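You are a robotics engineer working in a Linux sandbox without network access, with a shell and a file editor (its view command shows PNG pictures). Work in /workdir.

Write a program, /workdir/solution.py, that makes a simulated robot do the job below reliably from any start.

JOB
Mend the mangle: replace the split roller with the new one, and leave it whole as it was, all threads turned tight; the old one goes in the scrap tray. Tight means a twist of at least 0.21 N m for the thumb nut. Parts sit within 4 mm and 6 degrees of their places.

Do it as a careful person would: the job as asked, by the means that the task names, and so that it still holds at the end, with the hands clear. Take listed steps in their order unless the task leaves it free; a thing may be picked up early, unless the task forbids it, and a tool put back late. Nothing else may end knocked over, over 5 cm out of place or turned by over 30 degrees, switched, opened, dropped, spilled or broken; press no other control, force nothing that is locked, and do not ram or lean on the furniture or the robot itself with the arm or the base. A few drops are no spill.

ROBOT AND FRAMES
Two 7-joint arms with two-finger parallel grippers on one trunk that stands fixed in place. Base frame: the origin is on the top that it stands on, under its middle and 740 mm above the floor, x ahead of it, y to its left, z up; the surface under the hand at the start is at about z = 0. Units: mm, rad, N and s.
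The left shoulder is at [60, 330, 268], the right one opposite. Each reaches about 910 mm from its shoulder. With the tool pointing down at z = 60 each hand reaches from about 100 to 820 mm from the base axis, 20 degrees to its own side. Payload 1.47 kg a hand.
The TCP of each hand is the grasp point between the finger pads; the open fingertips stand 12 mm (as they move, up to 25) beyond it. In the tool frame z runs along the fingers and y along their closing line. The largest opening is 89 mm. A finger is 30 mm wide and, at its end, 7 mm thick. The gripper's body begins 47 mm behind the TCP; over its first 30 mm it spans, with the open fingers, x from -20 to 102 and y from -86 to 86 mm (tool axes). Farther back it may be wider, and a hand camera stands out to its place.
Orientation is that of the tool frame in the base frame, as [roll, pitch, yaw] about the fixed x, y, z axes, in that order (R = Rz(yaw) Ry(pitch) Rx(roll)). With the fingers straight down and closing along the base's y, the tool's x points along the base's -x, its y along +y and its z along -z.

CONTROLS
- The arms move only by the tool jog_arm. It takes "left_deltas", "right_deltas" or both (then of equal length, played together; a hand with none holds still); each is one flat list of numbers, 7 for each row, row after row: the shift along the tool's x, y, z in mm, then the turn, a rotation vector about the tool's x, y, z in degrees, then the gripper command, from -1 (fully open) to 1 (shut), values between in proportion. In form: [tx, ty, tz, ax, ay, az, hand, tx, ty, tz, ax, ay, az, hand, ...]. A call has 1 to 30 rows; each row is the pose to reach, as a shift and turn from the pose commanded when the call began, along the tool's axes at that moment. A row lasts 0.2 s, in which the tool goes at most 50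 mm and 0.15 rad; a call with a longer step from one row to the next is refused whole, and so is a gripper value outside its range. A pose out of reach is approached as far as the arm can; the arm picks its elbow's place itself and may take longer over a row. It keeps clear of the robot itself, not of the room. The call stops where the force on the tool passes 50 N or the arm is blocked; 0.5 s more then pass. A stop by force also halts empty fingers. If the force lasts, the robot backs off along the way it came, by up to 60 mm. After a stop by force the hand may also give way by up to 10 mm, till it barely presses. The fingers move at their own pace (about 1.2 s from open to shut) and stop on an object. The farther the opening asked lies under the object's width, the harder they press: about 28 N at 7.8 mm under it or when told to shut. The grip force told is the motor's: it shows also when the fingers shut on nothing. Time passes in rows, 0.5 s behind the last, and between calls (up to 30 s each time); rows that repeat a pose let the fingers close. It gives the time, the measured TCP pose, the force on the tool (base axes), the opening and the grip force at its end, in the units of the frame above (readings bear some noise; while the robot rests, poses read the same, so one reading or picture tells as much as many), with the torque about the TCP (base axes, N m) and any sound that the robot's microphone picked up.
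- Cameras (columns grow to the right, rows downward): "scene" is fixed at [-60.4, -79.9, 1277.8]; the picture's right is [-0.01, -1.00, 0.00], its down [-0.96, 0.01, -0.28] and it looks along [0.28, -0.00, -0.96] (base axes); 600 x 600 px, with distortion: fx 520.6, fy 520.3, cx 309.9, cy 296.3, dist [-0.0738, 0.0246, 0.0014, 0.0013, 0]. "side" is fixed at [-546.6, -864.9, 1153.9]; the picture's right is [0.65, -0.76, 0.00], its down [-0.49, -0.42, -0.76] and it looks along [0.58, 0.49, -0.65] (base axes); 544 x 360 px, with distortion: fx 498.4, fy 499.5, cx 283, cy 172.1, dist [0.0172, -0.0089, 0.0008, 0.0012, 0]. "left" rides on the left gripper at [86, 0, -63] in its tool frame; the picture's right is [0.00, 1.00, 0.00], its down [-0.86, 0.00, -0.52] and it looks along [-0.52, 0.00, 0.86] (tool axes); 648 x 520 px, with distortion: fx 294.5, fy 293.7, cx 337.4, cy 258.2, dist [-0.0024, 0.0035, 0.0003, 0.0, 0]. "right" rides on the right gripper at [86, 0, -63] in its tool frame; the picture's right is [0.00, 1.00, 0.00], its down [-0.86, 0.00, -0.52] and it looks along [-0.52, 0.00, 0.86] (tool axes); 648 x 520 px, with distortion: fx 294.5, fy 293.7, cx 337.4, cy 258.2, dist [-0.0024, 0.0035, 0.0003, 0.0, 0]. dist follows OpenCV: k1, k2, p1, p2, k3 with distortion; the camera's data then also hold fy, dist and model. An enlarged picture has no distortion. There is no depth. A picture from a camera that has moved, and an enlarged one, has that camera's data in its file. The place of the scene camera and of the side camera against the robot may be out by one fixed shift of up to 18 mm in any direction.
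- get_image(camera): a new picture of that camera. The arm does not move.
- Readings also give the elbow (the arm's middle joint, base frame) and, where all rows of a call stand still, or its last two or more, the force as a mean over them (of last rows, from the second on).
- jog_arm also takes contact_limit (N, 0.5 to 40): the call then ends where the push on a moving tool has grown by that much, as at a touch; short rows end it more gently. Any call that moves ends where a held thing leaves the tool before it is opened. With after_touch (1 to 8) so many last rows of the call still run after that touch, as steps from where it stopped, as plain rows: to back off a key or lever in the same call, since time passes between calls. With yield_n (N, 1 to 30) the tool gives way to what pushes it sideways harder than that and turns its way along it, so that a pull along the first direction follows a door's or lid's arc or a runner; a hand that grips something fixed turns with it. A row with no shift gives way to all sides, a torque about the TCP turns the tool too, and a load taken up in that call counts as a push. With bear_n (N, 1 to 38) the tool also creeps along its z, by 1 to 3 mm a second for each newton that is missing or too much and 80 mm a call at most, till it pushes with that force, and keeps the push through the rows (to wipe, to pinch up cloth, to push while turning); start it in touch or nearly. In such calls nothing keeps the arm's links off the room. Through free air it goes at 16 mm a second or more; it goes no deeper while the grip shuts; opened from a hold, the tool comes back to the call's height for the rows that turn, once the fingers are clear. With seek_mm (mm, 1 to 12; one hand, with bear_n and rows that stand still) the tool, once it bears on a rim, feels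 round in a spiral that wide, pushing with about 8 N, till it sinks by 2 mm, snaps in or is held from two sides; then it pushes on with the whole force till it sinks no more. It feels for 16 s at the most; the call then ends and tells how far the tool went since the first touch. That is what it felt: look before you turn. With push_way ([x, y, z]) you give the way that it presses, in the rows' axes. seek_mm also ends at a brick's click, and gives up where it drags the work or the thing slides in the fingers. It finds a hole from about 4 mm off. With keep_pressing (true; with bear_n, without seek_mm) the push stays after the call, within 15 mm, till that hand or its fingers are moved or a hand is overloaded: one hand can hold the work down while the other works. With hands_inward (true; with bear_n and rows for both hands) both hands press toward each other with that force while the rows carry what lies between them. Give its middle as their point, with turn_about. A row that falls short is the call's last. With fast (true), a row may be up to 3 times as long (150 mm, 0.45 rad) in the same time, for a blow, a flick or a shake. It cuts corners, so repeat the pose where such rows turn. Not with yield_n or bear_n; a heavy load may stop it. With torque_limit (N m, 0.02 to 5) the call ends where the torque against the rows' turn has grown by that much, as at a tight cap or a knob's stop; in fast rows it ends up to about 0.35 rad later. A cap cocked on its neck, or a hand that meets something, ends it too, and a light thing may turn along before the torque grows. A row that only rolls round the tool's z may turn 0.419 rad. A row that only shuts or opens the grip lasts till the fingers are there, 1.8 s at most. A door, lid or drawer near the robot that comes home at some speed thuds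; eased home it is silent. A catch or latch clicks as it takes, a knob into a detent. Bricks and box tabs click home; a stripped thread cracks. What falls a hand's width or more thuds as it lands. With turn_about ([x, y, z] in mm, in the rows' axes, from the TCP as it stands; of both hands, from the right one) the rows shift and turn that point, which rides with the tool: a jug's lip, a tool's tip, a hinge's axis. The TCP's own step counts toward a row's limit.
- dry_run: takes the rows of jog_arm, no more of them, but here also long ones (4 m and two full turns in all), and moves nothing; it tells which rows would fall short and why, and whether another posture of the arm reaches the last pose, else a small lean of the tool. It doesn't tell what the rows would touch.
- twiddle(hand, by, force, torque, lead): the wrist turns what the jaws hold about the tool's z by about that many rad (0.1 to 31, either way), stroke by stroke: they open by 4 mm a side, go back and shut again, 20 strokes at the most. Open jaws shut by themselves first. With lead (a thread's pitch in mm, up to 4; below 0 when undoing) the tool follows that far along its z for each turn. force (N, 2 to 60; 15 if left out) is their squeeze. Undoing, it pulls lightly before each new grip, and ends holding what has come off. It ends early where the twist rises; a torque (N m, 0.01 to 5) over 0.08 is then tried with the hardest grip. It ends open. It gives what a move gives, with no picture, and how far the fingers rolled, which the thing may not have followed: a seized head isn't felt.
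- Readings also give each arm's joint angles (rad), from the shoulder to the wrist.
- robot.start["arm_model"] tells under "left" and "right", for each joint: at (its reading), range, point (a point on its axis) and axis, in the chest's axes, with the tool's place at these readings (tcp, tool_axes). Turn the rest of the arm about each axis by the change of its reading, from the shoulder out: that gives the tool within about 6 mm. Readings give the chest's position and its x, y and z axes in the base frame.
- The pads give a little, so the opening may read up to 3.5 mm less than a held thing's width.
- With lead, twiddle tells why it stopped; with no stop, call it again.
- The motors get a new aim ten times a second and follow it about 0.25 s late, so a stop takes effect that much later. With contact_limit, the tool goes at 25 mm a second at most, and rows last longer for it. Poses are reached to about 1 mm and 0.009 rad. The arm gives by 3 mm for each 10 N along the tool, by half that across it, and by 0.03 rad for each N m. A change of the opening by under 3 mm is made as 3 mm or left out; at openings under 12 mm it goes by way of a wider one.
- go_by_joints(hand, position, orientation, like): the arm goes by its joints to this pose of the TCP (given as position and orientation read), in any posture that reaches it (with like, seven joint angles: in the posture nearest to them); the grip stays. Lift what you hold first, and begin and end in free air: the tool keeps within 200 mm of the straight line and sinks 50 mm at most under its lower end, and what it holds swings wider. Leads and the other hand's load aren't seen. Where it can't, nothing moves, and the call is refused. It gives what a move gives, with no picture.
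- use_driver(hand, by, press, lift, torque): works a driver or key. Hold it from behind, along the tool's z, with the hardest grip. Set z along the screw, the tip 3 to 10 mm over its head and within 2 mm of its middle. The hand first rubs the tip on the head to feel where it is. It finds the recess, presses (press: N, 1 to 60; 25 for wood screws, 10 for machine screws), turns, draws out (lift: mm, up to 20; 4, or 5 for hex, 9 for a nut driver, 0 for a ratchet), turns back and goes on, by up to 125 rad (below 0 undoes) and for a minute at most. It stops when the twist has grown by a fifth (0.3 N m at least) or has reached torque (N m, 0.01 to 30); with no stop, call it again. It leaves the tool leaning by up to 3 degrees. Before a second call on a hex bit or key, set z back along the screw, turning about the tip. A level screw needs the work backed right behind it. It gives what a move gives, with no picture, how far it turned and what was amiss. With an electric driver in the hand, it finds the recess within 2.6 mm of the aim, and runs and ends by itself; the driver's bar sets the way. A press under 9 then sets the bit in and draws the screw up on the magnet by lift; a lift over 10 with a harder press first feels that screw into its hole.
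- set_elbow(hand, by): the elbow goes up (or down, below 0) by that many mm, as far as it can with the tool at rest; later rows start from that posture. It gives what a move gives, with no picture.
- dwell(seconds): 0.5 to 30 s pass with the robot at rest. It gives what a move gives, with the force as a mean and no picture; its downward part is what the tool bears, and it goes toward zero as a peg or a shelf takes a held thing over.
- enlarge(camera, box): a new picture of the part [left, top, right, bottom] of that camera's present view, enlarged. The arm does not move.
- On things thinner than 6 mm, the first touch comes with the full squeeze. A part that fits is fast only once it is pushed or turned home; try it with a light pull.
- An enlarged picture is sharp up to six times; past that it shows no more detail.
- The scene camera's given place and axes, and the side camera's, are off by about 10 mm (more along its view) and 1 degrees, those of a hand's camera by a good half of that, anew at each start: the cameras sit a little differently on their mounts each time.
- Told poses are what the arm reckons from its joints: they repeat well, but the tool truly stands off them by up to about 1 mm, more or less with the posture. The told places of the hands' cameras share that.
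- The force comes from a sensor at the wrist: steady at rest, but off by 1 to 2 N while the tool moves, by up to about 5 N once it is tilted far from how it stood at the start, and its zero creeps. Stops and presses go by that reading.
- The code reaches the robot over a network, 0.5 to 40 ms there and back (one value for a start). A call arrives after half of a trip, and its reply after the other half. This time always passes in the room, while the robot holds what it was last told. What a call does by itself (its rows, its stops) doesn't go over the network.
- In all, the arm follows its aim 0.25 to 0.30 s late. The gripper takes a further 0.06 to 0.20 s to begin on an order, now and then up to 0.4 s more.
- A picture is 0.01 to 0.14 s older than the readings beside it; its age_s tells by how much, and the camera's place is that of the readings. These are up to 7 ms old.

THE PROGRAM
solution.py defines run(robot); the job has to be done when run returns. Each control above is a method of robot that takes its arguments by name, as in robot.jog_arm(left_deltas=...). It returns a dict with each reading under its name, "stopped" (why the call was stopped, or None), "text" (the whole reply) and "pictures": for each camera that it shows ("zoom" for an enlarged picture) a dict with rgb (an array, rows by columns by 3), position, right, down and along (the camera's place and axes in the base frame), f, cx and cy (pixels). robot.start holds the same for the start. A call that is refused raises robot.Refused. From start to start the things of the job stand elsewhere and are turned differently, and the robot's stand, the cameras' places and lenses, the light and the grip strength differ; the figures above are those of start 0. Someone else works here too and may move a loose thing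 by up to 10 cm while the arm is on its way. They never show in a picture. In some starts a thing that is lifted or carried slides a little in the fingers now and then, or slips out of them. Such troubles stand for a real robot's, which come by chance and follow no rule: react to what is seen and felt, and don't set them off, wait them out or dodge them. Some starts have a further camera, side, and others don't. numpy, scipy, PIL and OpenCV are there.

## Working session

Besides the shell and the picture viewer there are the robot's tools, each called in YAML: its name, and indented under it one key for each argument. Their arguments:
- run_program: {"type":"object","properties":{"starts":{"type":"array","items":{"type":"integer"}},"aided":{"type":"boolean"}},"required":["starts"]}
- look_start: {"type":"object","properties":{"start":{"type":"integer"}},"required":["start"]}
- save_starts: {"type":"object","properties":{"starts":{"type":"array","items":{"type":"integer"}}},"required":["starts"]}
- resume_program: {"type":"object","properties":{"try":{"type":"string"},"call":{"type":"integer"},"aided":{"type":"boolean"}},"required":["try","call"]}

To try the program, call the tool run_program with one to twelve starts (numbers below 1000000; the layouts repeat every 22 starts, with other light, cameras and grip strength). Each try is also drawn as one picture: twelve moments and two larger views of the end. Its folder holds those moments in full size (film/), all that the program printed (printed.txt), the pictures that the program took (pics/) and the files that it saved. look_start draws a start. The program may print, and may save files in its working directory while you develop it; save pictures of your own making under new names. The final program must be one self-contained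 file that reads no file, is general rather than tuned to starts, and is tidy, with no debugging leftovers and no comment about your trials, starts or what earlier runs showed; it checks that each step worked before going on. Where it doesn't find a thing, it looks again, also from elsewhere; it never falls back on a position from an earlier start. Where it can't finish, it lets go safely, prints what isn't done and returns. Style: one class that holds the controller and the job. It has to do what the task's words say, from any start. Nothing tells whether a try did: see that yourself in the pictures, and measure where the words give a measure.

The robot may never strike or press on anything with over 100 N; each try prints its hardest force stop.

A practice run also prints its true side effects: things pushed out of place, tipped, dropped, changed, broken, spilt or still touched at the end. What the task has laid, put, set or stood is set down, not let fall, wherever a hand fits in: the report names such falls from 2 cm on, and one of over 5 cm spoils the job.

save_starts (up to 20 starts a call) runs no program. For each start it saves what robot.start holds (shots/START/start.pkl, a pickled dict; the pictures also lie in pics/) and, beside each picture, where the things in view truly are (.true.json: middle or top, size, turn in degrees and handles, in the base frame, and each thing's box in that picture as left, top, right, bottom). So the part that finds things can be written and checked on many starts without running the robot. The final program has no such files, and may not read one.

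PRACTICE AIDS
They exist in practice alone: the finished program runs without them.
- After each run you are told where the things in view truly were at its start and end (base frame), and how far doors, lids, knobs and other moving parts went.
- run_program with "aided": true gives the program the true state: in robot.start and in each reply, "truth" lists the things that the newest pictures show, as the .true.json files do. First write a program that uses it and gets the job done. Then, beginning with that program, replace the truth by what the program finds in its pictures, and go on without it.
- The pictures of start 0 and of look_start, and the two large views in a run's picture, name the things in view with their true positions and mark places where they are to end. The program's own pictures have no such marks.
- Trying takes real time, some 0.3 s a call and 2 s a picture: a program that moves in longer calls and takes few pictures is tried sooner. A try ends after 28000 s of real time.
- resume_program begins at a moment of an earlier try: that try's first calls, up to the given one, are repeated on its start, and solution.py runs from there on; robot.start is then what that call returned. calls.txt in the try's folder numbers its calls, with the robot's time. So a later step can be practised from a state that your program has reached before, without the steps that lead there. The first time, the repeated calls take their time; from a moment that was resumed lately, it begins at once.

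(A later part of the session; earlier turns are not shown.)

```bash
cd /workdir; cat src/40_arms.py src/50_grips.py
```

```text
# ----------------------------------------------------------------------------------------------- arms

# Capsules round the right arm with its joints at zero, from the shoulder; the left arm is its mirror image.
LINK_CAPSULES = ((0, (0, 0, -215), (0, 0, 0), 54), (1, (0, 0, 0), (0, 80, 0), 54), (1, (0, 85, 0), (0, 85, 125), 48),
                 (1, (0, 40, 125), (0, 0, 125), 48), (1, (0, 0, 175), (0, 0, 225), 48), (2, (52, 10, 293), (52, -80, 293), 52),
                 (3, (26, -90, 330), (-25, -90, 400), 46), (3, (-25, -45, 400), (-25, 0, 400), 48),
                 (3, (-25, 0, 450), (-25, 0, 500), 47), (4, (-25, -55, 555), (-25, -65, 635), 42),
                 (5, (-25, 15, 635), (-101, 0, 625), 45), (5, (-101, 0, 670), (-101, 0, 720), 44))
SWIVELS = (0.0, 0.7, -0.7, 1.3, -1.3)
MAST_CAPSULES = (((0, 0, 30), (0, 0, 60), 52), ((-70, 0, 110), (60, 0, 110), 34), ((-10, 0, 135), (-165, 0, 650), 29),
                 ((-140, 0, 720), (-100, 0, 830), 90))


def balls_along(start, end, radius):
    count = math.ceil(math.dist(start, end) / (1.1 * radius)) + 1
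    return [(*centre, radius) for centre in np.linspace(start, end, count)]


def hand_balls(opening):
    """Rows of x, y, z, radius that cover the gripper and its camera, in the tool's frame."""
    half, tip = opening / 2, fingertip(opening)
    balls = [(0, 0, -128, 40), (0, 0, -67, 20), (86, 0, -64, 17), (74, 0, -92, 14), (58, 0, -120, 14)]
    for side in (1, -1):
        balls += [(0, side * 18, -100, 36), (0, side * 30, -67, 20), (0, side * (half + 22), tip - 70, 20)]
        balls += [(x, side * (half + 7), tip - 38, 8) for x in (-8, 8)]
        balls += [(x, side * (half + 3.5), tip - back, 3.5) for x in (-11.5, 0, 11.5) for back in (3.5, 18)]
    return np.array(balls)


def link_poses(arm, angles):
    """For rows of joint angles: how each of the seven links has moved from where it is with all joints at zero."""
    angles = np.asarray(angles, float)[..., None, None]
    links = np.eye(4) + np.sin(angles) * arm.twists + (1 - np.cos(angles)) * (arm.twists @ arm.twists)
    for joint in range(1, 7):
        links[..., joint, :, :] = links[..., joint - 1, :, :] @ links[..., joint, :, :]
    return links


def twists_of(points, axes):
    twists = np.zeros((7, 4, 4))
    for twist, point, axis in zip(twists, points, axes):
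        twist[:3, :3] = cross_matrix(axis)
        twist[:3, 3] = np.cross(point, axis)
    return twists


def arm_of(model, chest):
    """The robot's own arm model, turned back to where all joints stand at zero."""
    points, axes = moved(chest, model["point"]), np.array(model["axis"], float) @ chest[:3, :3].T
    axes /= np.linalg.norm(axes, axis=1)[:, None]
    tool = shift(*model["tcp"])
    tool[:3, :3] = Rotation.from_matrix(np.array(model["tool_axes"]).T).as_matrix()
    links = link_poses(Record(twists=twists_of(points, axes)), -np.array(model["at"]))
    points = np.array([moved(link, point) for link, point in zip(links, points)])
    axes = np.einsum("nij,nj->ni", links[:, :3, :3], axes)
    mirror = round(axes[0, 2])
    balls = np.array([(link, *ball) for link, *capsule in LINK_CAPSULES for ball in balls_along(*capsule)])
    balls[:, 1:4] = balls[:, 1:4] * (1, mirror, 1) + points[1]
    limits = np.array(model["range"], float).T + [[0.06], [-0.06]]
    limits[0, 3] = 0.62  # short of the stretched elbow
    return Record(points=points, axes=axes, twists=twists_of(points, axes), tool=links[6] @ chest @ tool, limits=limits,
                  shoulder=points[1], mirror=mirror, balls=balls)


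def arm_balls(arm, angles, carried):
    """The balls of an arm at rows of joint angles, with the carried ones that are given in the tool's frame."""
    balls = np.r_[arm.balls, np.c_[np.full(len(carried), 6), moved(arm.tool, carried[:, :3]), carried[:, 3]]]
    links, owners = link_poses(arm, angles), balls[:, 0].astype(int)
    centres = [balls[owners == link, 1:4] @ np.swapaxes(links[..., link, :3, :3], -1, -2) + links[..., link, None, :3, 3]
               for link in range(7)]
    return Record(centres=np.concatenate(centres, axis=-2), radii=balls[:, 4], links=owners)


def room_to_boxes(centres, radii, boxes, pose):
    """Distance from balls to the nearest of some boxes; it is exact only where it is small."""
    def distance(points, low, high):
        return np.linalg.norm(np.maximum(np.maximum(low - points, points - high), 0), axis=-1)

    local = moved(inverse(pose), centres)
    room = distance(local, boxes[:, 0].min(0), boxes[:, 1].max(0))
    near = room - radii < 40
    room[near] = distance(local[near][:, None], boxes[:, 0], boxes[:, 1]).min(1)
    return room - radii


def room_to_balls(centres, radii, others, other_radii):
    """Least distance between two sets of balls, for each row of them."""
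    squares = (centres ** 2).sum(-1)[..., None] + (others ** 2).sum(-1)[..., None, :] - 2 * centres @ np.swapaxes(others, -1, -2)
    return (np.sqrt(np.maximum(squares, 0)) - radii[:, None] - other_radii).min((-1, -2))


def step_towards(arm, angles, goals):
    """One step of least joint motion, as the robot takes it, and whether the goals were all but reached before it."""
    links = link_poses(arm, angles)
    tools = links[:, 6] @ arm.tool
    axes = np.einsum("njab,jb->nja", links[:, :, :3, :3], arm.axes)
    points = np.einsum("njab,jb->nja", links[:, :, :3, :3], arm.points) + links[:, :, :3, 3]
    slopes = np.concatenate([np.cross(axes, tools[:, None, :3, 3] - points) / 300, axes], axis=2)
    turns = Rotation.from_matrix(goals[:, :3, :3] @ np.swapaxes(tools[:, :3, :3], 1, 2)).as_rotvec()
    miss = np.c_[(goals[:, :3, 3] - tools[:, :3, 3]) / 300, turns]
    step = (slopes @ np.linalg.solve(np.swapaxes(slopes, 1, 2) @ slopes + 1e-4 * np.eye(6), miss[..., None]))[..., 0]
    step *= 0.4 / np.maximum(np.abs(step).max(1, keepdims=True), 0.4)
    return angles + step, np.abs(miss).max(1) < 0.01


def within_limits(arm, angles):
    return ((angles > arm.limits[0]) & (angles < arm.limits[1])).all(-1)


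def follow(arm, starts, paths):
    """The joint angles along paths of tool poses, and which of the poses are reached."""
    longest = max(map(len, paths))
    paths = np.array([[*path, *[path[-1]] * (longest - len(path))] for path in paths])
    angles, trace = np.broadcast_to(starts, (len(paths), 7)), []
    for goals in np.swapaxes(paths, 0, 1):
        for _ in range(3):
            angles, reached = step_towards(arm, angles, goals)
        trace.append((angles, reached & within_limits(arm, angles)))
    return [np.stack(column, axis=1) for column in zip(*trace)]


def postures(arm, goals, swivel):
    """Elbow-up joint angles for tool poses, with the elbow swung sideways by about the swivel, and which are reached."""
    goals = np.array(goals)
    angles = np.tile([0.0, 0.0, 0.0, 1.6, 0.0, 1.54, 0.0], (len(goals), 1))
    angles[:, 0] = arm.mirror * np.arctan2(goals[:, 1, 3] - arm.shoulder[1], goals[:, 0, 3] - arm.shoulder[0]) + swivel
    angles[:, 2] = -swivel
    rolls = np.swapaxes(link_poses(arm, angles)[:, 6] @ arm.tool, 1, 2) @ goals
    angles[:, 6] = np.arctan2(rolls[:, 1, 0], rolls[:, 0, 0]) * (arm.axes[6] @ arm.tool[:3, 2])
    for _ in range(12):
        angles, reached = step_towards(arm, angles, goals)
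    angles[:, 6] = wrapped(angles[:, 6])
    return angles, reached & within_limits(arm, angles)


def awkwardness(arm, angles):
    """About how many seconds of detour it is worth to avoid a posture."""
    spare = np.minimum(angles - arm.limits[0], arm.limits[1] - angles).min(-1)
    return 2.5 * np.maximum(np.abs(angles[..., 2]) - 0.5, 0) ** 2 + 8 * np.maximum(0.3 - spare, 0)


def routes(arm, start, goal):
    """Ways of the tool from start to goal: up, round the arm's base and down, with the hand turning either way."""
    offsets = np.array([start[:2, 3], goal[:2, 3]]) - arm.shoulder[:2]
    radii, bearings = np.hypot(*offsets.T), np.arctan2(offsets[:, 1], offsets[:, 0])
    change = Rotation.from_matrix(goal[:3, :3] @ start[:3, :3].T)
    yaw = wrapped(2 * math.atan2(*change.as_quat()[2:]))
    lean = (Rotation.from_rotvec(-yaw * UP) * change).as_rotvec()
    length = math.hypot(radii[1] - radii[0], radii.max() * (bearings[1] - bearings[0]))
    lowest = max(start[2, 3], goal[2, 3])
    found = []
    for height, (up, down), swing in itertools.product({lowest, max(lowest, 335), max(lowest, 400)}, ((0, 1), (0.3, 0.7), (0, 0.3), (0.7, 1)),
                                                       (yaw, yaw - math.copysign(2 * math.pi, yaw))):
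        knots = np.array([(0, start[2, 3]), (up, height), (down, height), (1, goal[2, 3])])
        stops = [knots[-1:]]
        for a, b in zip(knots[-2::-1], knots[:0:-1]):
            share, rise = b - a
            rows = max(math.hypot(share * length, rise) / 44, share * (abs(swing) + np.linalg.norm(lean)) / 0.14)
            stops.insert(0, np.linspace(a, b, math.ceil(rows), endpoint=False))
        shares, heights = np.concatenate([knots[:1], np.concatenate(stops)[1:-1], knots[-1:]])[1:].T
        path = np.tile(np.eye(4), (len(shares), 1, 1))
        spins = Rotation.from_rotvec(np.outer(shares, swing * UP)) * Rotation.from_rotvec(np.outer(shares, lean))
        radius, bearing = np.interp(shares, (0, 1), radii), np.interp(shares, (0, 1), bearings)
        path[:, :3, :3] = spins.as_matrix() @ start[:3, :3]
        path[:, :3, 3] = np.c_[arm.shoulder[0] + radius * np.cos(bearing), arm.shoulder[1] + radius * np.sin(bearing), heights]
        found.append(list(path))
    return found


# ---------------------------------------------------------------------------------------------- grips

def grips_of(kind, tilted):
    """Tool poses in a part's own frame with what each costs: the plain ones, or also those that lean along the part."""
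    pitches = np.array([0, 12, -12, 24, -24, 36, 48]) * DEG if tilted else (0,)
    offsets = (0, -18, -36, 18) if tilted and kind is ROLLER else (0,)
    return [(hanging(0, 0, kind.pinch, yaw) @ shift(x=kind.along + offset) @ turn(y=pitch) @ shift(z=-kind.depth - 10 * abs(pitch)),
             6 * abs(pitch) + abs(offset) / 9) for yaw, pitch, offset in itertools.product(kind.headings, pitches, offsets)]


def is_workable(kind, tool, room):
    """Whether a hand points down enough to work on the table, with its closing line level and some room under it."""
    if tool[2, 2] > -0.55 or abs(tool[2, 1]) > 0.1:
        return False
    balls = hand_balls(kind.width)
    return (moved(tool, balls[:, :3])[:, 2] - balls[:, 3]).min() > room


def best_rest(kind, grip, room=-3.5):
    """The most upright way in which a part can be set down with a grip."""
    return min(kind.rests, key=lambda rest: tilt(rest) + 10 * (not is_workable(kind, rest @ grip, room)))


def righting_grips(kind, pose):
    """Tool poses in the frame of a toppled part. Those cost least with which it can be set down most upright.
    The spring can't be: it is taken by the clip's top and bottom, and goes into the mangle from a level hand."""
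    if kind is SPRING:
        lying = shift(z=kind.pinch) @ turn(x=-math.pi / 2)
        return [(lying @ hanging(0, 0, 0, yaw) @ turn(y=pitch) @ shift(z=-19.5 - 14 * abs(pitch)), 6 * abs(pitch))
                for pitch, yaw in itertools.product(np.radians([0, 15, -15, 30]), kind.headings)]
    grips = []
    for yaw, pitch in itertools.product(np.arange(4) * 90 * DEG, np.arange(5, 360, 10) * DEG):
        centred = hanging(0, 0, kind.pinch - 3 * (kind is BLOCK), yaw) @ turn(y=pitch)
        for offset, depth in itertools.product((0, 5, 11), (20, 22.5)) if (pose @ centred)[2, 0] > -0.1 else ():
            grip = centred @ shift(x=offset, z=-depth)
            if is_workable(kind, pose @ grip, 1.5):
                grips.append((grip, 15 * tilt(best_rest(kind, grip, -1)) + offset / 10 + (depth - 20) / 2))
    return sorted(grips, key=lambda entry: entry[1])


def same_poses(kind, pose, tilted):
    """The poses that a round part may as well be said to have, with what it costs to take it so."""
    if kind is NUT:
        return [(pose @ turn(z=angle), 0) for angle in np.arange(12) * 30 * DEG]
    if kind is ROLLER and tilted:
        return [(pose @ turn(x=angle), 6 * abs(angle)) for angle in np.arange(-4, 5) * 8 * DEG]
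    return [(pose, 0)]


def aligned(kind, pose, like):
    """A round part's pose, spun about its own axis to be most like another."""
    if kind is NUT:
        return pose @ turn(z=heading(inverse(pose) @ like))
    return pose


def is_near(kind, a, b, distance, angle):
    apart = gap(a, aligned(kind, b, a))
    return apart[0] < distance and apart[1] < angle


def same_seats(kind, seat):
    """The poses that are as good as a part's seat."""
    return [seat @ turn(z=angle) for angle in np.arange(0, 6.2, kind.repeat or 30 * DEG)]


def backed(tool, by):
    """A tool pose drawn back as steeply as the fingers slide along what lies between them."""
    way = UP - tool[2, 1] * tool[:3, 1] - tool[2, 1] ** 2 * tool[:3, 2]
    return shift(*way * by / np.linalg.norm(way)) @ tool


def is_long(kind):
    return bool(kind.boxes[:, 1, 0].max() > 100)


def hover_height(kind):
    """The height of a part's origin at which it passes clear over the studs."""
    return 254 - kind.boxes[:, 0, 2].min()


def thread_height(turns):
    """How far a nut stands over its seat after so many turns of undoing."""
    return np.clip(turns, 0, THREAD_TURNS) * THREAD_PITCH


def viewpoint(target, yaw, height):
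    """The hanging tool pose at a height from which the hand's camera looks at a point."""
    return hanging(target[0], target[1], height, yaw) @ shift(x=0.6 * (height + 63 - target[2]) - 86)


def travel_time(start, goal):
    distance, angle = gap(start, goal)
    return max(distance / 220, angle / 0.7)


def crowding(room, wanted):
    """Cost of a narrow place; endless where there is no room."""
    return np.where(room > 0, 4 * np.maximum(1 - room / wanted, 0) ** 2, np.inf)
```

```bash
cd /workdir; sed -n 1,420p src/60_mender.py
```

```text
# ------------------------------------------------------------------------------------------------ job

class Mender:
    """Controller and job. A step that fails raises RuntimeError; the part is then taken up afresh."""

    def __init__(self, robot):
        def thing(name, kind, seat=None, seated=False):
            return Record(name=name, kind=kind, form=kind.form, pose=None, seat=seat, seated=seated, handled=False,
                          turns=0.0, lost=False, origin=None, hand=None, gripped=None, held=None)

        self.robot, self.reply = robot, robot.start
        chest = shift(*self.reply["chest position"])
        chest[:3, :3] = Rotation.from_matrix(np.array(self.reply["chest axes"]).T).as_matrix()
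        self.arms = {hand: arm_of(self.reply["arm_model"][hand], chest) for hand in HANDS}
        self.mast = np.array([ball for capsule in MAST_CAPSULES for ball in balls_along(*capsule)])
        self.openings = {hand: min(self.reply[hand + "_width"], 89.0) for hand in HANDS}
        self.waiting_poses = {hand: hanging(arm.shoulder[0] + 190, arm.shoulder[1] - 250 * arm.mirror, 450, -100 * DEG * arm.mirror)
                              for hand, arm in self.arms.items()}
        self.aims = {hand: self.tool(hand) for hand in HANDS}
        self.waiting = set()

        self.frame, self.tray = thing("mangle", FRAME), thing("scrap tray", TRAY)
        self.rest, self.leaflet = thing("roller rest", REST), thing("leaflet", LEAFLET)
        self.stack = [thing(name, kind, seat, True) for name, kind, seat in STACK]
        self.old, self.new = thing("split roller", ROLLER, ROLLER_SEAT, True), thing("new roller", ROLLER, ROLLER_SEAT)
        self.old.form = roller_shape("wood")
        self.things = [self.frame, self.tray, self.rest, self.leaflet, *self.stack, self.old, self.new]

        # A Kalman filter keeps how each camera sits on its mount and where the mangle stands.
        self.mounts = {hand: inverse(self.tool(hand)) @ camera_of(self.reply["pictures"][hand]) for hand in HANDS}
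        self.doubt = np.diag(np.square(([5] * 3 + [0.01] * 3) * 2 + [30, 30, 0.5, 0.001, 0.001, 0.1]))
        self.grid = grid_of(np.arange(-200, 1100, 6), np.arange(-900, 900, 6))
        self.bare = np.zeros(self.grid.shape[:2], bool)
        self.shunned, self.last_view = [], None

    # ------------------------------------------------------------------------------------ readings

    def tool(self, hand):
        pose = shift(*self.reply[hand + "_position"])
        pose[:3, :3] = Rotation.from_euler("xyz", self.reply[hand + "_orientation"]).as_matrix()
        return pose

    def angles(self, hand):
        return np.array(self.reply[hand + "_joint angles"])

    def force(self, hand):
        return np.array(self.reply.get(hand + "_mean force", self.reply[hand + "_force"]))

    def fell_short(self):
        return "out of reach" in self.reply["text"]

    def load(self, hand):
        return next((thing for thing in self.things if thing.hand == hand), None)

    def check_load(self, hand):
        """A held part goes with its hand, unless the fingers have closed past it."""
        part = self.load(hand)
        if part and not part.seated:
            part.pose = self.tool(hand) @ part.held
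            if self.reply[hand + "_width"] < part.kind.width - 6:
                part.hand, part.lost = None, True
                part.pose = upright(*part.pose[:2, 3], 0, heading(part.pose)) @ part.kind.rests[0]
                raise RuntimeError(f"the {part.name} has slipped out of the fingers")

    # -------------------------------------------------------------------------------------- moving

    @staticmethod
    def deltas(hand, rows):
        """Rows of shift, turn and opening, as the robot takes them."""
        rows = np.array(rows, float)
        return {hand + "_deltas": np.c_[rows[:, :3], rows[:, 3:6] / DEG, 1 - rows[:, 6] / 44.5].ravel().tolist()}

    def rows_to(self, hand, poses):
        back, rows = inverse(self.aims[hand]), []
        for pose in poses:
            six = six_of(back @ pose)
            if rows and np.linalg.norm(six[3:] - rows[-1][3:6]) > math.pi:
                six[3:] *= 1 - 2 * math.pi / np.linalg.norm(six[3:])
            rows.append([*six, self.openings[hand]])
        return rows

    def jog(self, hand, rows, **limit):
        """Drive rows; tells whether the limit on force or torque ended them. Rows count from the pose last commanded,
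        round which the readings scatter, so that pose is reckoned from the rows and only drawn towards the readings."""
        self.waiting.discard(hand)
        self.openings[hand] = rows[-1][6]
        self.reply = self.robot.jog_arm(**self.deltas(hand, rows), **limit)
        reckoned, tool = self.aims[hand] @ pose_of(rows[-1][:6]), self.tool(hand)
        distance, angle = gap(reckoned, tool)
        lost = self.reply["stopped"] or self.fell_short() or distance > 4 or angle > 0.03
        self.aims[hand] = tool if lost else between(reckoned, tool, min(0.7, 0.25 + np.linalg.norm(rows[-1][:3]) / 500), 0.2)
        self.check_load(hand)
        if self.reply["stopped"] and not limit:
            raise RuntimeError(f"the {hand} arm was stopped: {self.reply['stopped']}")
        return bool(self.reply["stopped"])

    def drive(self, hand, poses, **limit):
        for first in range(0, len(poses), 30):
            if self.jog(hand, self.rows_to(hand, poses[first:first + 30]), **limit):
                return True
            distance, angle = gap(self.tool(hand), poses[first:first + 30][-1])
            if distance > 9 or angle > 0.1:
                raise RuntimeError(f"the {hand} arm fell short of its way")
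        return False

    def in_reach(self, hand, rows):
        return "fall short" not in self.robot.dry_run(**self.deltas(hand, rows))["text"]

    def move(self, hand, *goals, step=45.0, **limit):
        """Drive straight from pose to pose."""
        return self.drive(hand, [pose for a, b in zip((self.aims[hand], *goals), goals) for pose in straight(a, b, step)], **limit)

    def rise(self, hand, by, **how):
        return self.move(hand, raised(self.aims[hand], by), **how)

    def grip(self, hand, opening):
        self.jog(hand, [[0, 0, 0, 0, 0, 0, opening]])

    def give_way(self, hand, free):
        """Follow the push of a gripped part that is held fast, along the closing line, till none is left."""
        for _ in range(3):
            push = (self.force(hand) - free) @ self.tool(hand)[:3, 1]
            if abs(push) < 2.5:
                return
            self.jog(hand, [[0, np.clip(0.2 * push, -3, 3), 0, 0, 0, 0, 0]] * 2)

    def lower(self, hand, goal, beyond, limit):
        """Feel straight down to a little beyond the goal, slowly at both ends. Gives the height over the goal at
        which something was touched, or None."""
        height = self.aims[hand][2, 3] - goal[2, 3]
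        heights = [height]
        while heights[-1] > -beyond:
            heights.append(max(-beyond, heights[-1] - (1.5 if heights[-1] > height - 6 or heights[-1] < 6 else 3.5)))
        stopped = self.drive(hand, [raised(goal, by) for by in heights[1:]], contact_limit=limit)
        height = self.tool(hand)[2, 3] - goal[2, 3]
        return height if stopped or height > 2 - beyond else None

    # ------------------------------------------------------------------------------------ planning

    def fixed_balls(self, hand, planned=False):
        """The mast and the other arm, as it stands or as it will wait."""
        other = HANDS[1 - HANDS.index(hand)]
        angles = self.angles(other)
        if planned and other not in self.waiting:
            angles = postures(self.arms[other], [self.waiting_poses[other]], 0)[0][0]
        balls = arm_balls(self.arms[other], angles, hand_balls(self.openings[other]))
        return np.r_[balls.centres, self.mast[:, :3]], np.r_[balls.radii + 12, self.mast[:, 3]]

    def clearance(self, hand, angles, opening, ignore=None, laden=False, planned=False):
        """For rows of joint angles: the room round the hand and its load, and that round the arm and to the robot."""
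        part = self.load(hand)
        load = moved(part.held, part.kind.outposts) if laden and part else np.zeros((0, 3))
        balls = arm_balls(self.arms[hand], angles, np.r_[hand_balls(opening), np.c_[load, np.full(len(load), 5)]])
        room = balls.centres[..., 2] - balls.radii
        for thing in self.things:
            if thing.pose is not None and thing.hand is None and thing is not ignore:
                room = np.minimum(room, room_to_boxes(balls.centres, balls.radii, thing.kind.boxes, thing.pose))
        balls.radii[len(balls.radii) - len(load):] += 20  # the robot keeps itself clear of its links, but not its load
        moving, outer, inner = balls.links > 0, balls.links > 4, balls.links < 2
        to_others = room_to_balls(balls.centres[..., moving, :], balls.radii[moving], *self.fixed_balls(hand, planned))
        to_itself = room_to_balls(balls.centres[..., outer, :], balls.radii[outer], balls.centres[..., inner, :], balls.radii[inner])
        to_things = room[..., moving & (balls.links < 6)].min(-1) - 5
        return room[..., balls.links == 6].min(-1), np.minimum(to_things, np.minimum(to_others, to_itself))

    def handiness(self, hand, chains, opening, ignore=None):
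        """What it costs a hand to take up all poses of each chain; endless where it can't."""
        arm, chains = self.arms[hand], np.array(chains)
        costs = np.full(len(chains), np.inf)
        for swivel in SWIVELS:
            wanting = np.flatnonzero(costs > 1.5)
            if len(wanting):
                angles, reached = postures(arm, chains[wanting].reshape(-1, 4, 4), swivel)
                reached = reached.reshape(len(wanting), -1).all(1)
                wanting, angles = wanting[reached], angles.reshape(len(wanting), -1, 7)[reached]
            if len(wanting):
                at_hand, at_arm = self.clearance(hand, angles, opening, ignore, planned=True)
                cost = (awkwardness(arm, angles) + crowding(at_hand - 0.5, 2) + crowding(at_arm, 25)).max(1)
                costs[wanting] = np.minimum(costs[wanting], cost)
        return costs

    def path_costs(self, hand, starts, paths, legs, ignore):
        """What it costs to drive each path and then the legs, of which the first has to lead through free air."""
        arm, part = self.arms[hand], self.load(hand)
        opening = part.kind.width if part else self.openings[hand]
        angles, reached = follow(arm, starts, paths)
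        costs = np.where(reached.all(1), 0.2 * np.array([len(path) for path in paths]), np.inf)
        going = np.flatnonzero(reached.all(1))
        if len(going):
            at_hand, at_arm = self.clearance(hand, angles[going], opening, laden=True)
            now_hand, now_arm = self.clearance(hand, self.angles(hand)[None], opening, laden=True)
            costs[going] += crowding(at_hand.min(1) - min(6, now_hand[0] - 3), 20)
            costs[going] += crowding(at_arm.min(1) - min(0, now_arm[0] - 3), 25)
            costs[going] += awkwardness(arm, angles[going]).max(1) / 2 + awkwardness(arm, angles[going, -1])
        going = np.flatnonzero(np.isfinite(costs))
        if len(going) and len(legs):
            later, reached = follow(arm, angles[going, -1], [sum(legs, [])] * len(going))
            at_hand, at_arm = self.clearance(hand, later, opening, ignore, laden=True)
            cost = crowding(at_hand[:, :len(legs[0])].min(1) - 6, 8) + crowding(at_arm.min(1), 25)
            costs[going] += np.where(reached.all(1), cost + awkwardness(arm, later).max(1), np.inf)
        return costs

    def way_to(self, hand, goal, legs=(), ignore=None):
        """The cheapest path to a pose that the robot, too, finds in reach, with its cost; endless if there is none."""
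        paths = routes(self.arms[hand], self.aims[hand], goal)
        costs = self.path_costs(hand, self.angles(hand), paths, legs, ignore)
        for index in np.argsort(costs)[:np.isfinite(costs).sum()]:
            path = paths[index]
            if self.in_reach(hand, self.rows_to(hand, path[::-1 - len(path) // 24][::-1] + [leg[-1] for leg in legs])):
                return path, costs[index]
        return [], np.inf

    def go(self, hand, goal, then=(), ignore=None):
        """Take a hand to a pose, in a posture from which it can go on through the poses then. Tells if there is a way."""
        if goal is not self.waiting_poses[hand]:
            self.step_aside(HANDS[1 - HANDS.index(hand)])
        legs = [straight(a, b, 30) for a, b in zip([goal, *then], then)]
        path, cost = self.way_to(hand, goal, legs, ignore)
        if cost > 0.2 * len(path) + 3 and self.change_posture(hand, goal, legs, ignore, cost):
            path, cost = self.way_to(hand, goal, legs, ignore)
        if path:
            self.drive(hand, [*path, goal])
        return bool(path)

    def change_posture(self, hand, goal, legs, ignore, to_beat):
        """Go by the joints, high over the table, to a posture from which a goal costs less. Tells if that was done."""
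        arm, part = self.arms[hand], self.load(hand)

        def over(pose):
            offset = pose[:2, 3] - arm.shoulder[:2]
            offset *= np.clip(np.linalg.norm(offset), 220, 520) / np.linalg.norm(offset)
            return shift(*arm.shoulder[:2] + offset, max(440 if part else 370, pose[2, 3])) @ shift(*-pose[:3, 3]) @ pose

        likes = np.array([postures(arm, [over(goal)], swivel)[0][0] for swivel in SWIVELS])
        costs = np.min([self.path_costs(hand, likes, [[over(goal), *down]] * len(likes), legs, ignore)
                        for down in sorted(routes(arm, over(goal), goal), key=len)[:4]], axis=0) + 4
        up = self.way_to(hand, over(self.aims[hand]))[0] if costs.min() < to_beat else []
        if not up:
            return False
        swings = np.linspace(follow(arm, self.angles(hand), [up])[0][0, -1], likes, 16)
        at_hand, at_arm = self.clearance(hand, swings, self.openings[hand], laden=True)
        costs += crowding(at_hand.min(0) - 20, 30) + crowding(at_arm.min(0), 25) + 0.2 * len(up)
        if not costs.min() < to_beat:
            return False
        self.drive(hand, up)
        try:
            self.reply = self.robot.go_by_joints(
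                hand=hand, position=over(goal)[:3, 3].tolist(), like=likes[costs.argmin()].tolist(),
                orientation=Rotation.from_matrix(goal[:3, :3]).as_euler("xyz").tolist())
        except self.robot.Refused as refusal:
            print(f"The {hand} arm keeps its posture: {refusal}")
        self.aims[hand] = self.tool(hand)
        self.check_load(hand)
        return True

    def step_aside(self, hand):
        """Take a hand out to its own side, clear of the other one's work."""
        if hand not in self.waiting:
            if not self.go(hand, self.waiting_poses[hand]):
                raise RuntimeError(f"the {hand} arm finds no way aside")
            self.waiting.add(hand)

    def start_cost(self, hand, goal):
        """About the seconds that a hand needs to get to a pose, with those for the other one to step aside."""
        others_busy = any(other not in self.waiting for other in HANDS if other != hand)
        shunned = sum(30 for who, pose in self.shunned if who == hand and gap(pose, goal)[0] < 40 and gap(pose, goal)[1] < 0.2)
        return travel_time(self.tool(hand), goal) + 4 * others_busy + shunned

    # ------------------------------------------------------------------------------------- looking

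    def view(self, hand, reply):
        """The hand camera's picture in a reply, with what of the robot may be in it."""
        view = view_of(reply["pictures"][hand])
        view.hand, view.tool, view.colours = hand, self.tool(hand), colour_masks(view)
        view.pose = view.tool @ self.mounts[hand]
        view.covers = [(finger_shape(np.clip(self.reply[hand + "_width"], 0, 89)), self.tool(hand))]
        own, (centres, radii) = arm_balls(self.arms[hand], self.angles(hand), np.zeros((0, 4))), self.fixed_balls(hand)
        view.balls = Record(centres=np.r_[own.centres[own.links < 4], centres], radii=np.r_[own.radii[own.links < 4], radii])
        self.last_view = view
        return view

    def look(self, hand):
        return self.view(hand, self.robot.get_image(camera=hand))

    def look_at(self, target, hands, earlier=(), height=370):
        """A view of a point from a handy place, from another side than the earlier views; None if there is none."""
        choices = []
        for hand in hands:
            poses = [viewpoint(target, yaw, height) for yaw in np.arange(12) * 30 * DEG]
            for pose, cost in zip(poses, self.handiness(hand, [[pose] for pose in poses], self.openings[hand])):
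                alike = sum(max(0.0, pose[:3, 1] @ view.pose[:3, 0] + 0.3) for view in earlier)
                choices.append((cost + self.start_cost(hand, pose) + 8 * alike + 30 * bool(self.load(hand)), hand, pose))
        for cost, hand, pose in sorted(choices, key=lambda choice: choice[0])[:4]:
            if np.isfinite(cost) and self.go(hand, pose):
                return self.look(hand)
        return None

    def shapes_but(self, thing):
        """The shape that is fitted for a thing, and the other things as (shape, pose)."""
        own = [part for part in self.things if thing is self.frame and part.seated and (part.kind is BAR or not part.handled)]
        others = [(other.kind.form, other.pose) for other in self.things
                  if other.pose is not None and other is not thing and not any(other is part for part in own)]
        return joined([(thing.form, np.eye(4)), *((part.kind.form, part.seat) for part in own)]), others

    def put_mangle(self, pose):
        self.frame.pose = pose
        for part in self.things:
            if part.seated:
                part.pose = raised(pose @ part.seat, thread_height(part.turns))

    def find(self, thing, views, radius=None):
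        """Look for a thing in views, all over the table or within a radius of its last place. Tells if it was found."""
        kind, (form, others) = thing.kind, self.shapes_but(thing)
        covering = [(other, pose) for other, pose in others if other is not TRAY.form and other is not REST.form]
        masks = [unhidden(view, covering) for view in views]
        grid, allowed = self.grid, self.table(views)
        if radius:
            steps = np.arange(-radius, radius + 1, 6 if is_long(kind) else 3)
            grid = grid_of(thing.pose[0, 3] + steps, thing.pose[1, 3] + steps)
            allowed = np.ones(grid.shape[:2], bool)
        spread = [8, 8, 0, 0, 0, 0.06] if is_long(kind) else [3, 3, 0, 0, 0, 0.25]
        if kind is ROLLER:
            spread = [8, 6, 6, 0.001, 0.05, 0.06]
        elif kind is FRAME or kind is LEAFLET:
            spread = [15, 15, 6, 0.012, 0.012, 0.08]
        elif kind is TRAY or kind is REST:
            spread = [8, 8, 3, 0.005, 0.005, 0.06]

        def guesses():
            if radius:
                yield [thing.pose]
            for rest in kind.rests:
                yield [pose for _, pose in likely_poses(views, masks, kind, form, raised(rest, 8 * (kind is ROLLER)), grid, allowed)]

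        def choices(guess):
            """The views that show a pose best: together for a part, one by one for the things that stay."""
            def worth(view):
                return len(visible_edges(view, form, guess, others).index) / np.linalg.norm(view.pose[:3, 3] - guess[:3, 3])

            ranked = sorted(views, key=worth)[-2:]
            return [ranked] if thing.seat is not None else [[view] for view in ranked[::-1]]

        def fitted(guess, chosen):
            pivot = upright(*guess[:3, 3], heading(guess))
            fit = fit_pose(chosen, form, guess, spread, pivot, others)
            if kind is BLOCK and tilt(guess) < 2 and fit.share > 0.5:
                flipped = fit_pose(chosen, form, fit.pose @ turn(z=math.pi), spread, pivot, others)
                fit = flipped if outdoes(flipped, fit) else fit
            fit.merit = fit.share * min(1.0, fit.count / 60)
            if any(thing is part for part in self.stack) and (thing.lost or gap(fit.pose, thing.pose)[0] > 20):
                fit.merit *= 0.6 + 0.4 * share_beside_table(chosen, form, fit.pose, others)
            return fit

        best = Record(merit=0.0)
        for number, poses in enumerate(guesses()):
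            for fit in (fitted(guess, chosen) for guess in poses for chosen in choices(guess)):
                if fit.merit > best.merit + 0.03:
                    best = fit
            if number >= bool(radius) and best.merit > 0.8:
                break
        if best.merit < (0.55 if is_long(kind) else 0.62):
            return False
        pose = best.pose
        if kind.repeat == math.pi and tilt(pose) < 0.5 and thing.pose is not None and pose[:3, 0] @ thing.pose[:3, 0] < 0:
            pose = pose @ turn(z=math.pi)
        thing.pose, thing.lost = upright(*pose[:2, 3], 0, heading(pose)) if thing.seat is None else pose, False
        if thing is self.frame:
            self.doubt[[12, 13, 17], [12, 13, 17]] += np.square([8, 8, 0.03])
            self.put_mangle(thing.pose)
        return True

    def table(self, views):
        """The cells of the grid within the outline of the table, as far as it has been seen."""
        bare = self.bare | self.bare_in(views)
        outline = np.zeros(bare.shape, np.uint8)
        if bare.any():
            cv2.fillConvexPoly(outline, cv2.convexHull(cv2.findNonZero(bare.astype(np.uint8))), 1)
        return outline > 0

    def bare_in(self, views):
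        hits = colour_counts(views, [unhidden(view, ()) for view in views], "table", self.grid)[1]
        return cv2.morphologyEx((hits > 0).astype(np.uint8), cv2.MORPH_OPEN, np.ones((7, 7))) > 0

    def seek(self, thing, views):
        """Find a thing in the views, or else from other sides of its last place and from all over the table."""
        if views and self.find(thing, views):
            return
        views = list(views)
        for _ in range(0 if thing.pose is None else 3):
            view = self.look_at(thing.pose[:3, 3] * (1, 1, 0), HANDS, views, 340)
            views += [view] * (view is not None)
            if view and self.find(thing, views, 260):
                return
        for target in ((420, 0), (330, -380), (330, 380), (150, 0), (750, 0), (100, -560), (100, 560)):
            view = self.look_at((*target, 0), HANDS, views[-1:], 430)
            views += [view] * (view is not None)
            if view and self.find(thing, views):
                return
        raise RuntimeError(f"the {thing.name} isn't to be seen")

    def measure_mangle(self, view):
        """Correct the mangle's pose and the mount of a view's camera by the view. Tells whether it shows the mangle."""
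        first = 6 * HANDS.index(view.hand)
        for searched in (False, True):
            if searched and not self.find(self.frame, [view], 160):
                return False
            pivot = self.frame.pose @ shift(z=180)
            lever, slopes = adjoint(inverse(pivot) @ view.pose), np.zeros((6, 18))
            slopes[:, first:first + 6], slopes[:, 12:] = -lever, np.eye(6)
            noise = lever @ np.diag(np.square([0.35] * 3 + [0.0012] * 3)) @ lever.T
            spread = np.sqrt(np.diag(slopes @ self.doubt @ slopes.T + noise)) + [2.5, 2.5, 0.5, 0.002, 0.002, 0.006]
            form, others = self.shapes_but(self.frame)
            fit = fit_pose([view], form, self.frame.pose, spread, pivot, others)
            if fit.share > (0.5 if searched else 0.62) and fit.count > 50:
                break
        else:
            return False
        miss = six_of(inverse(pivot) @ fit.pose @ shift(z=180))
        noise += np.linalg.inv(0.1 * fit.information + np.diag((3 * spread) ** -2.0))
        self.doubt[[12, 13, 17], [12, 13, 17]] += np.square([0.1, 0.1, 0.0005])
        if miss @ np.linalg.solve(slopes @ self.doubt @ slopes.T + noise, miss) > 30:
```

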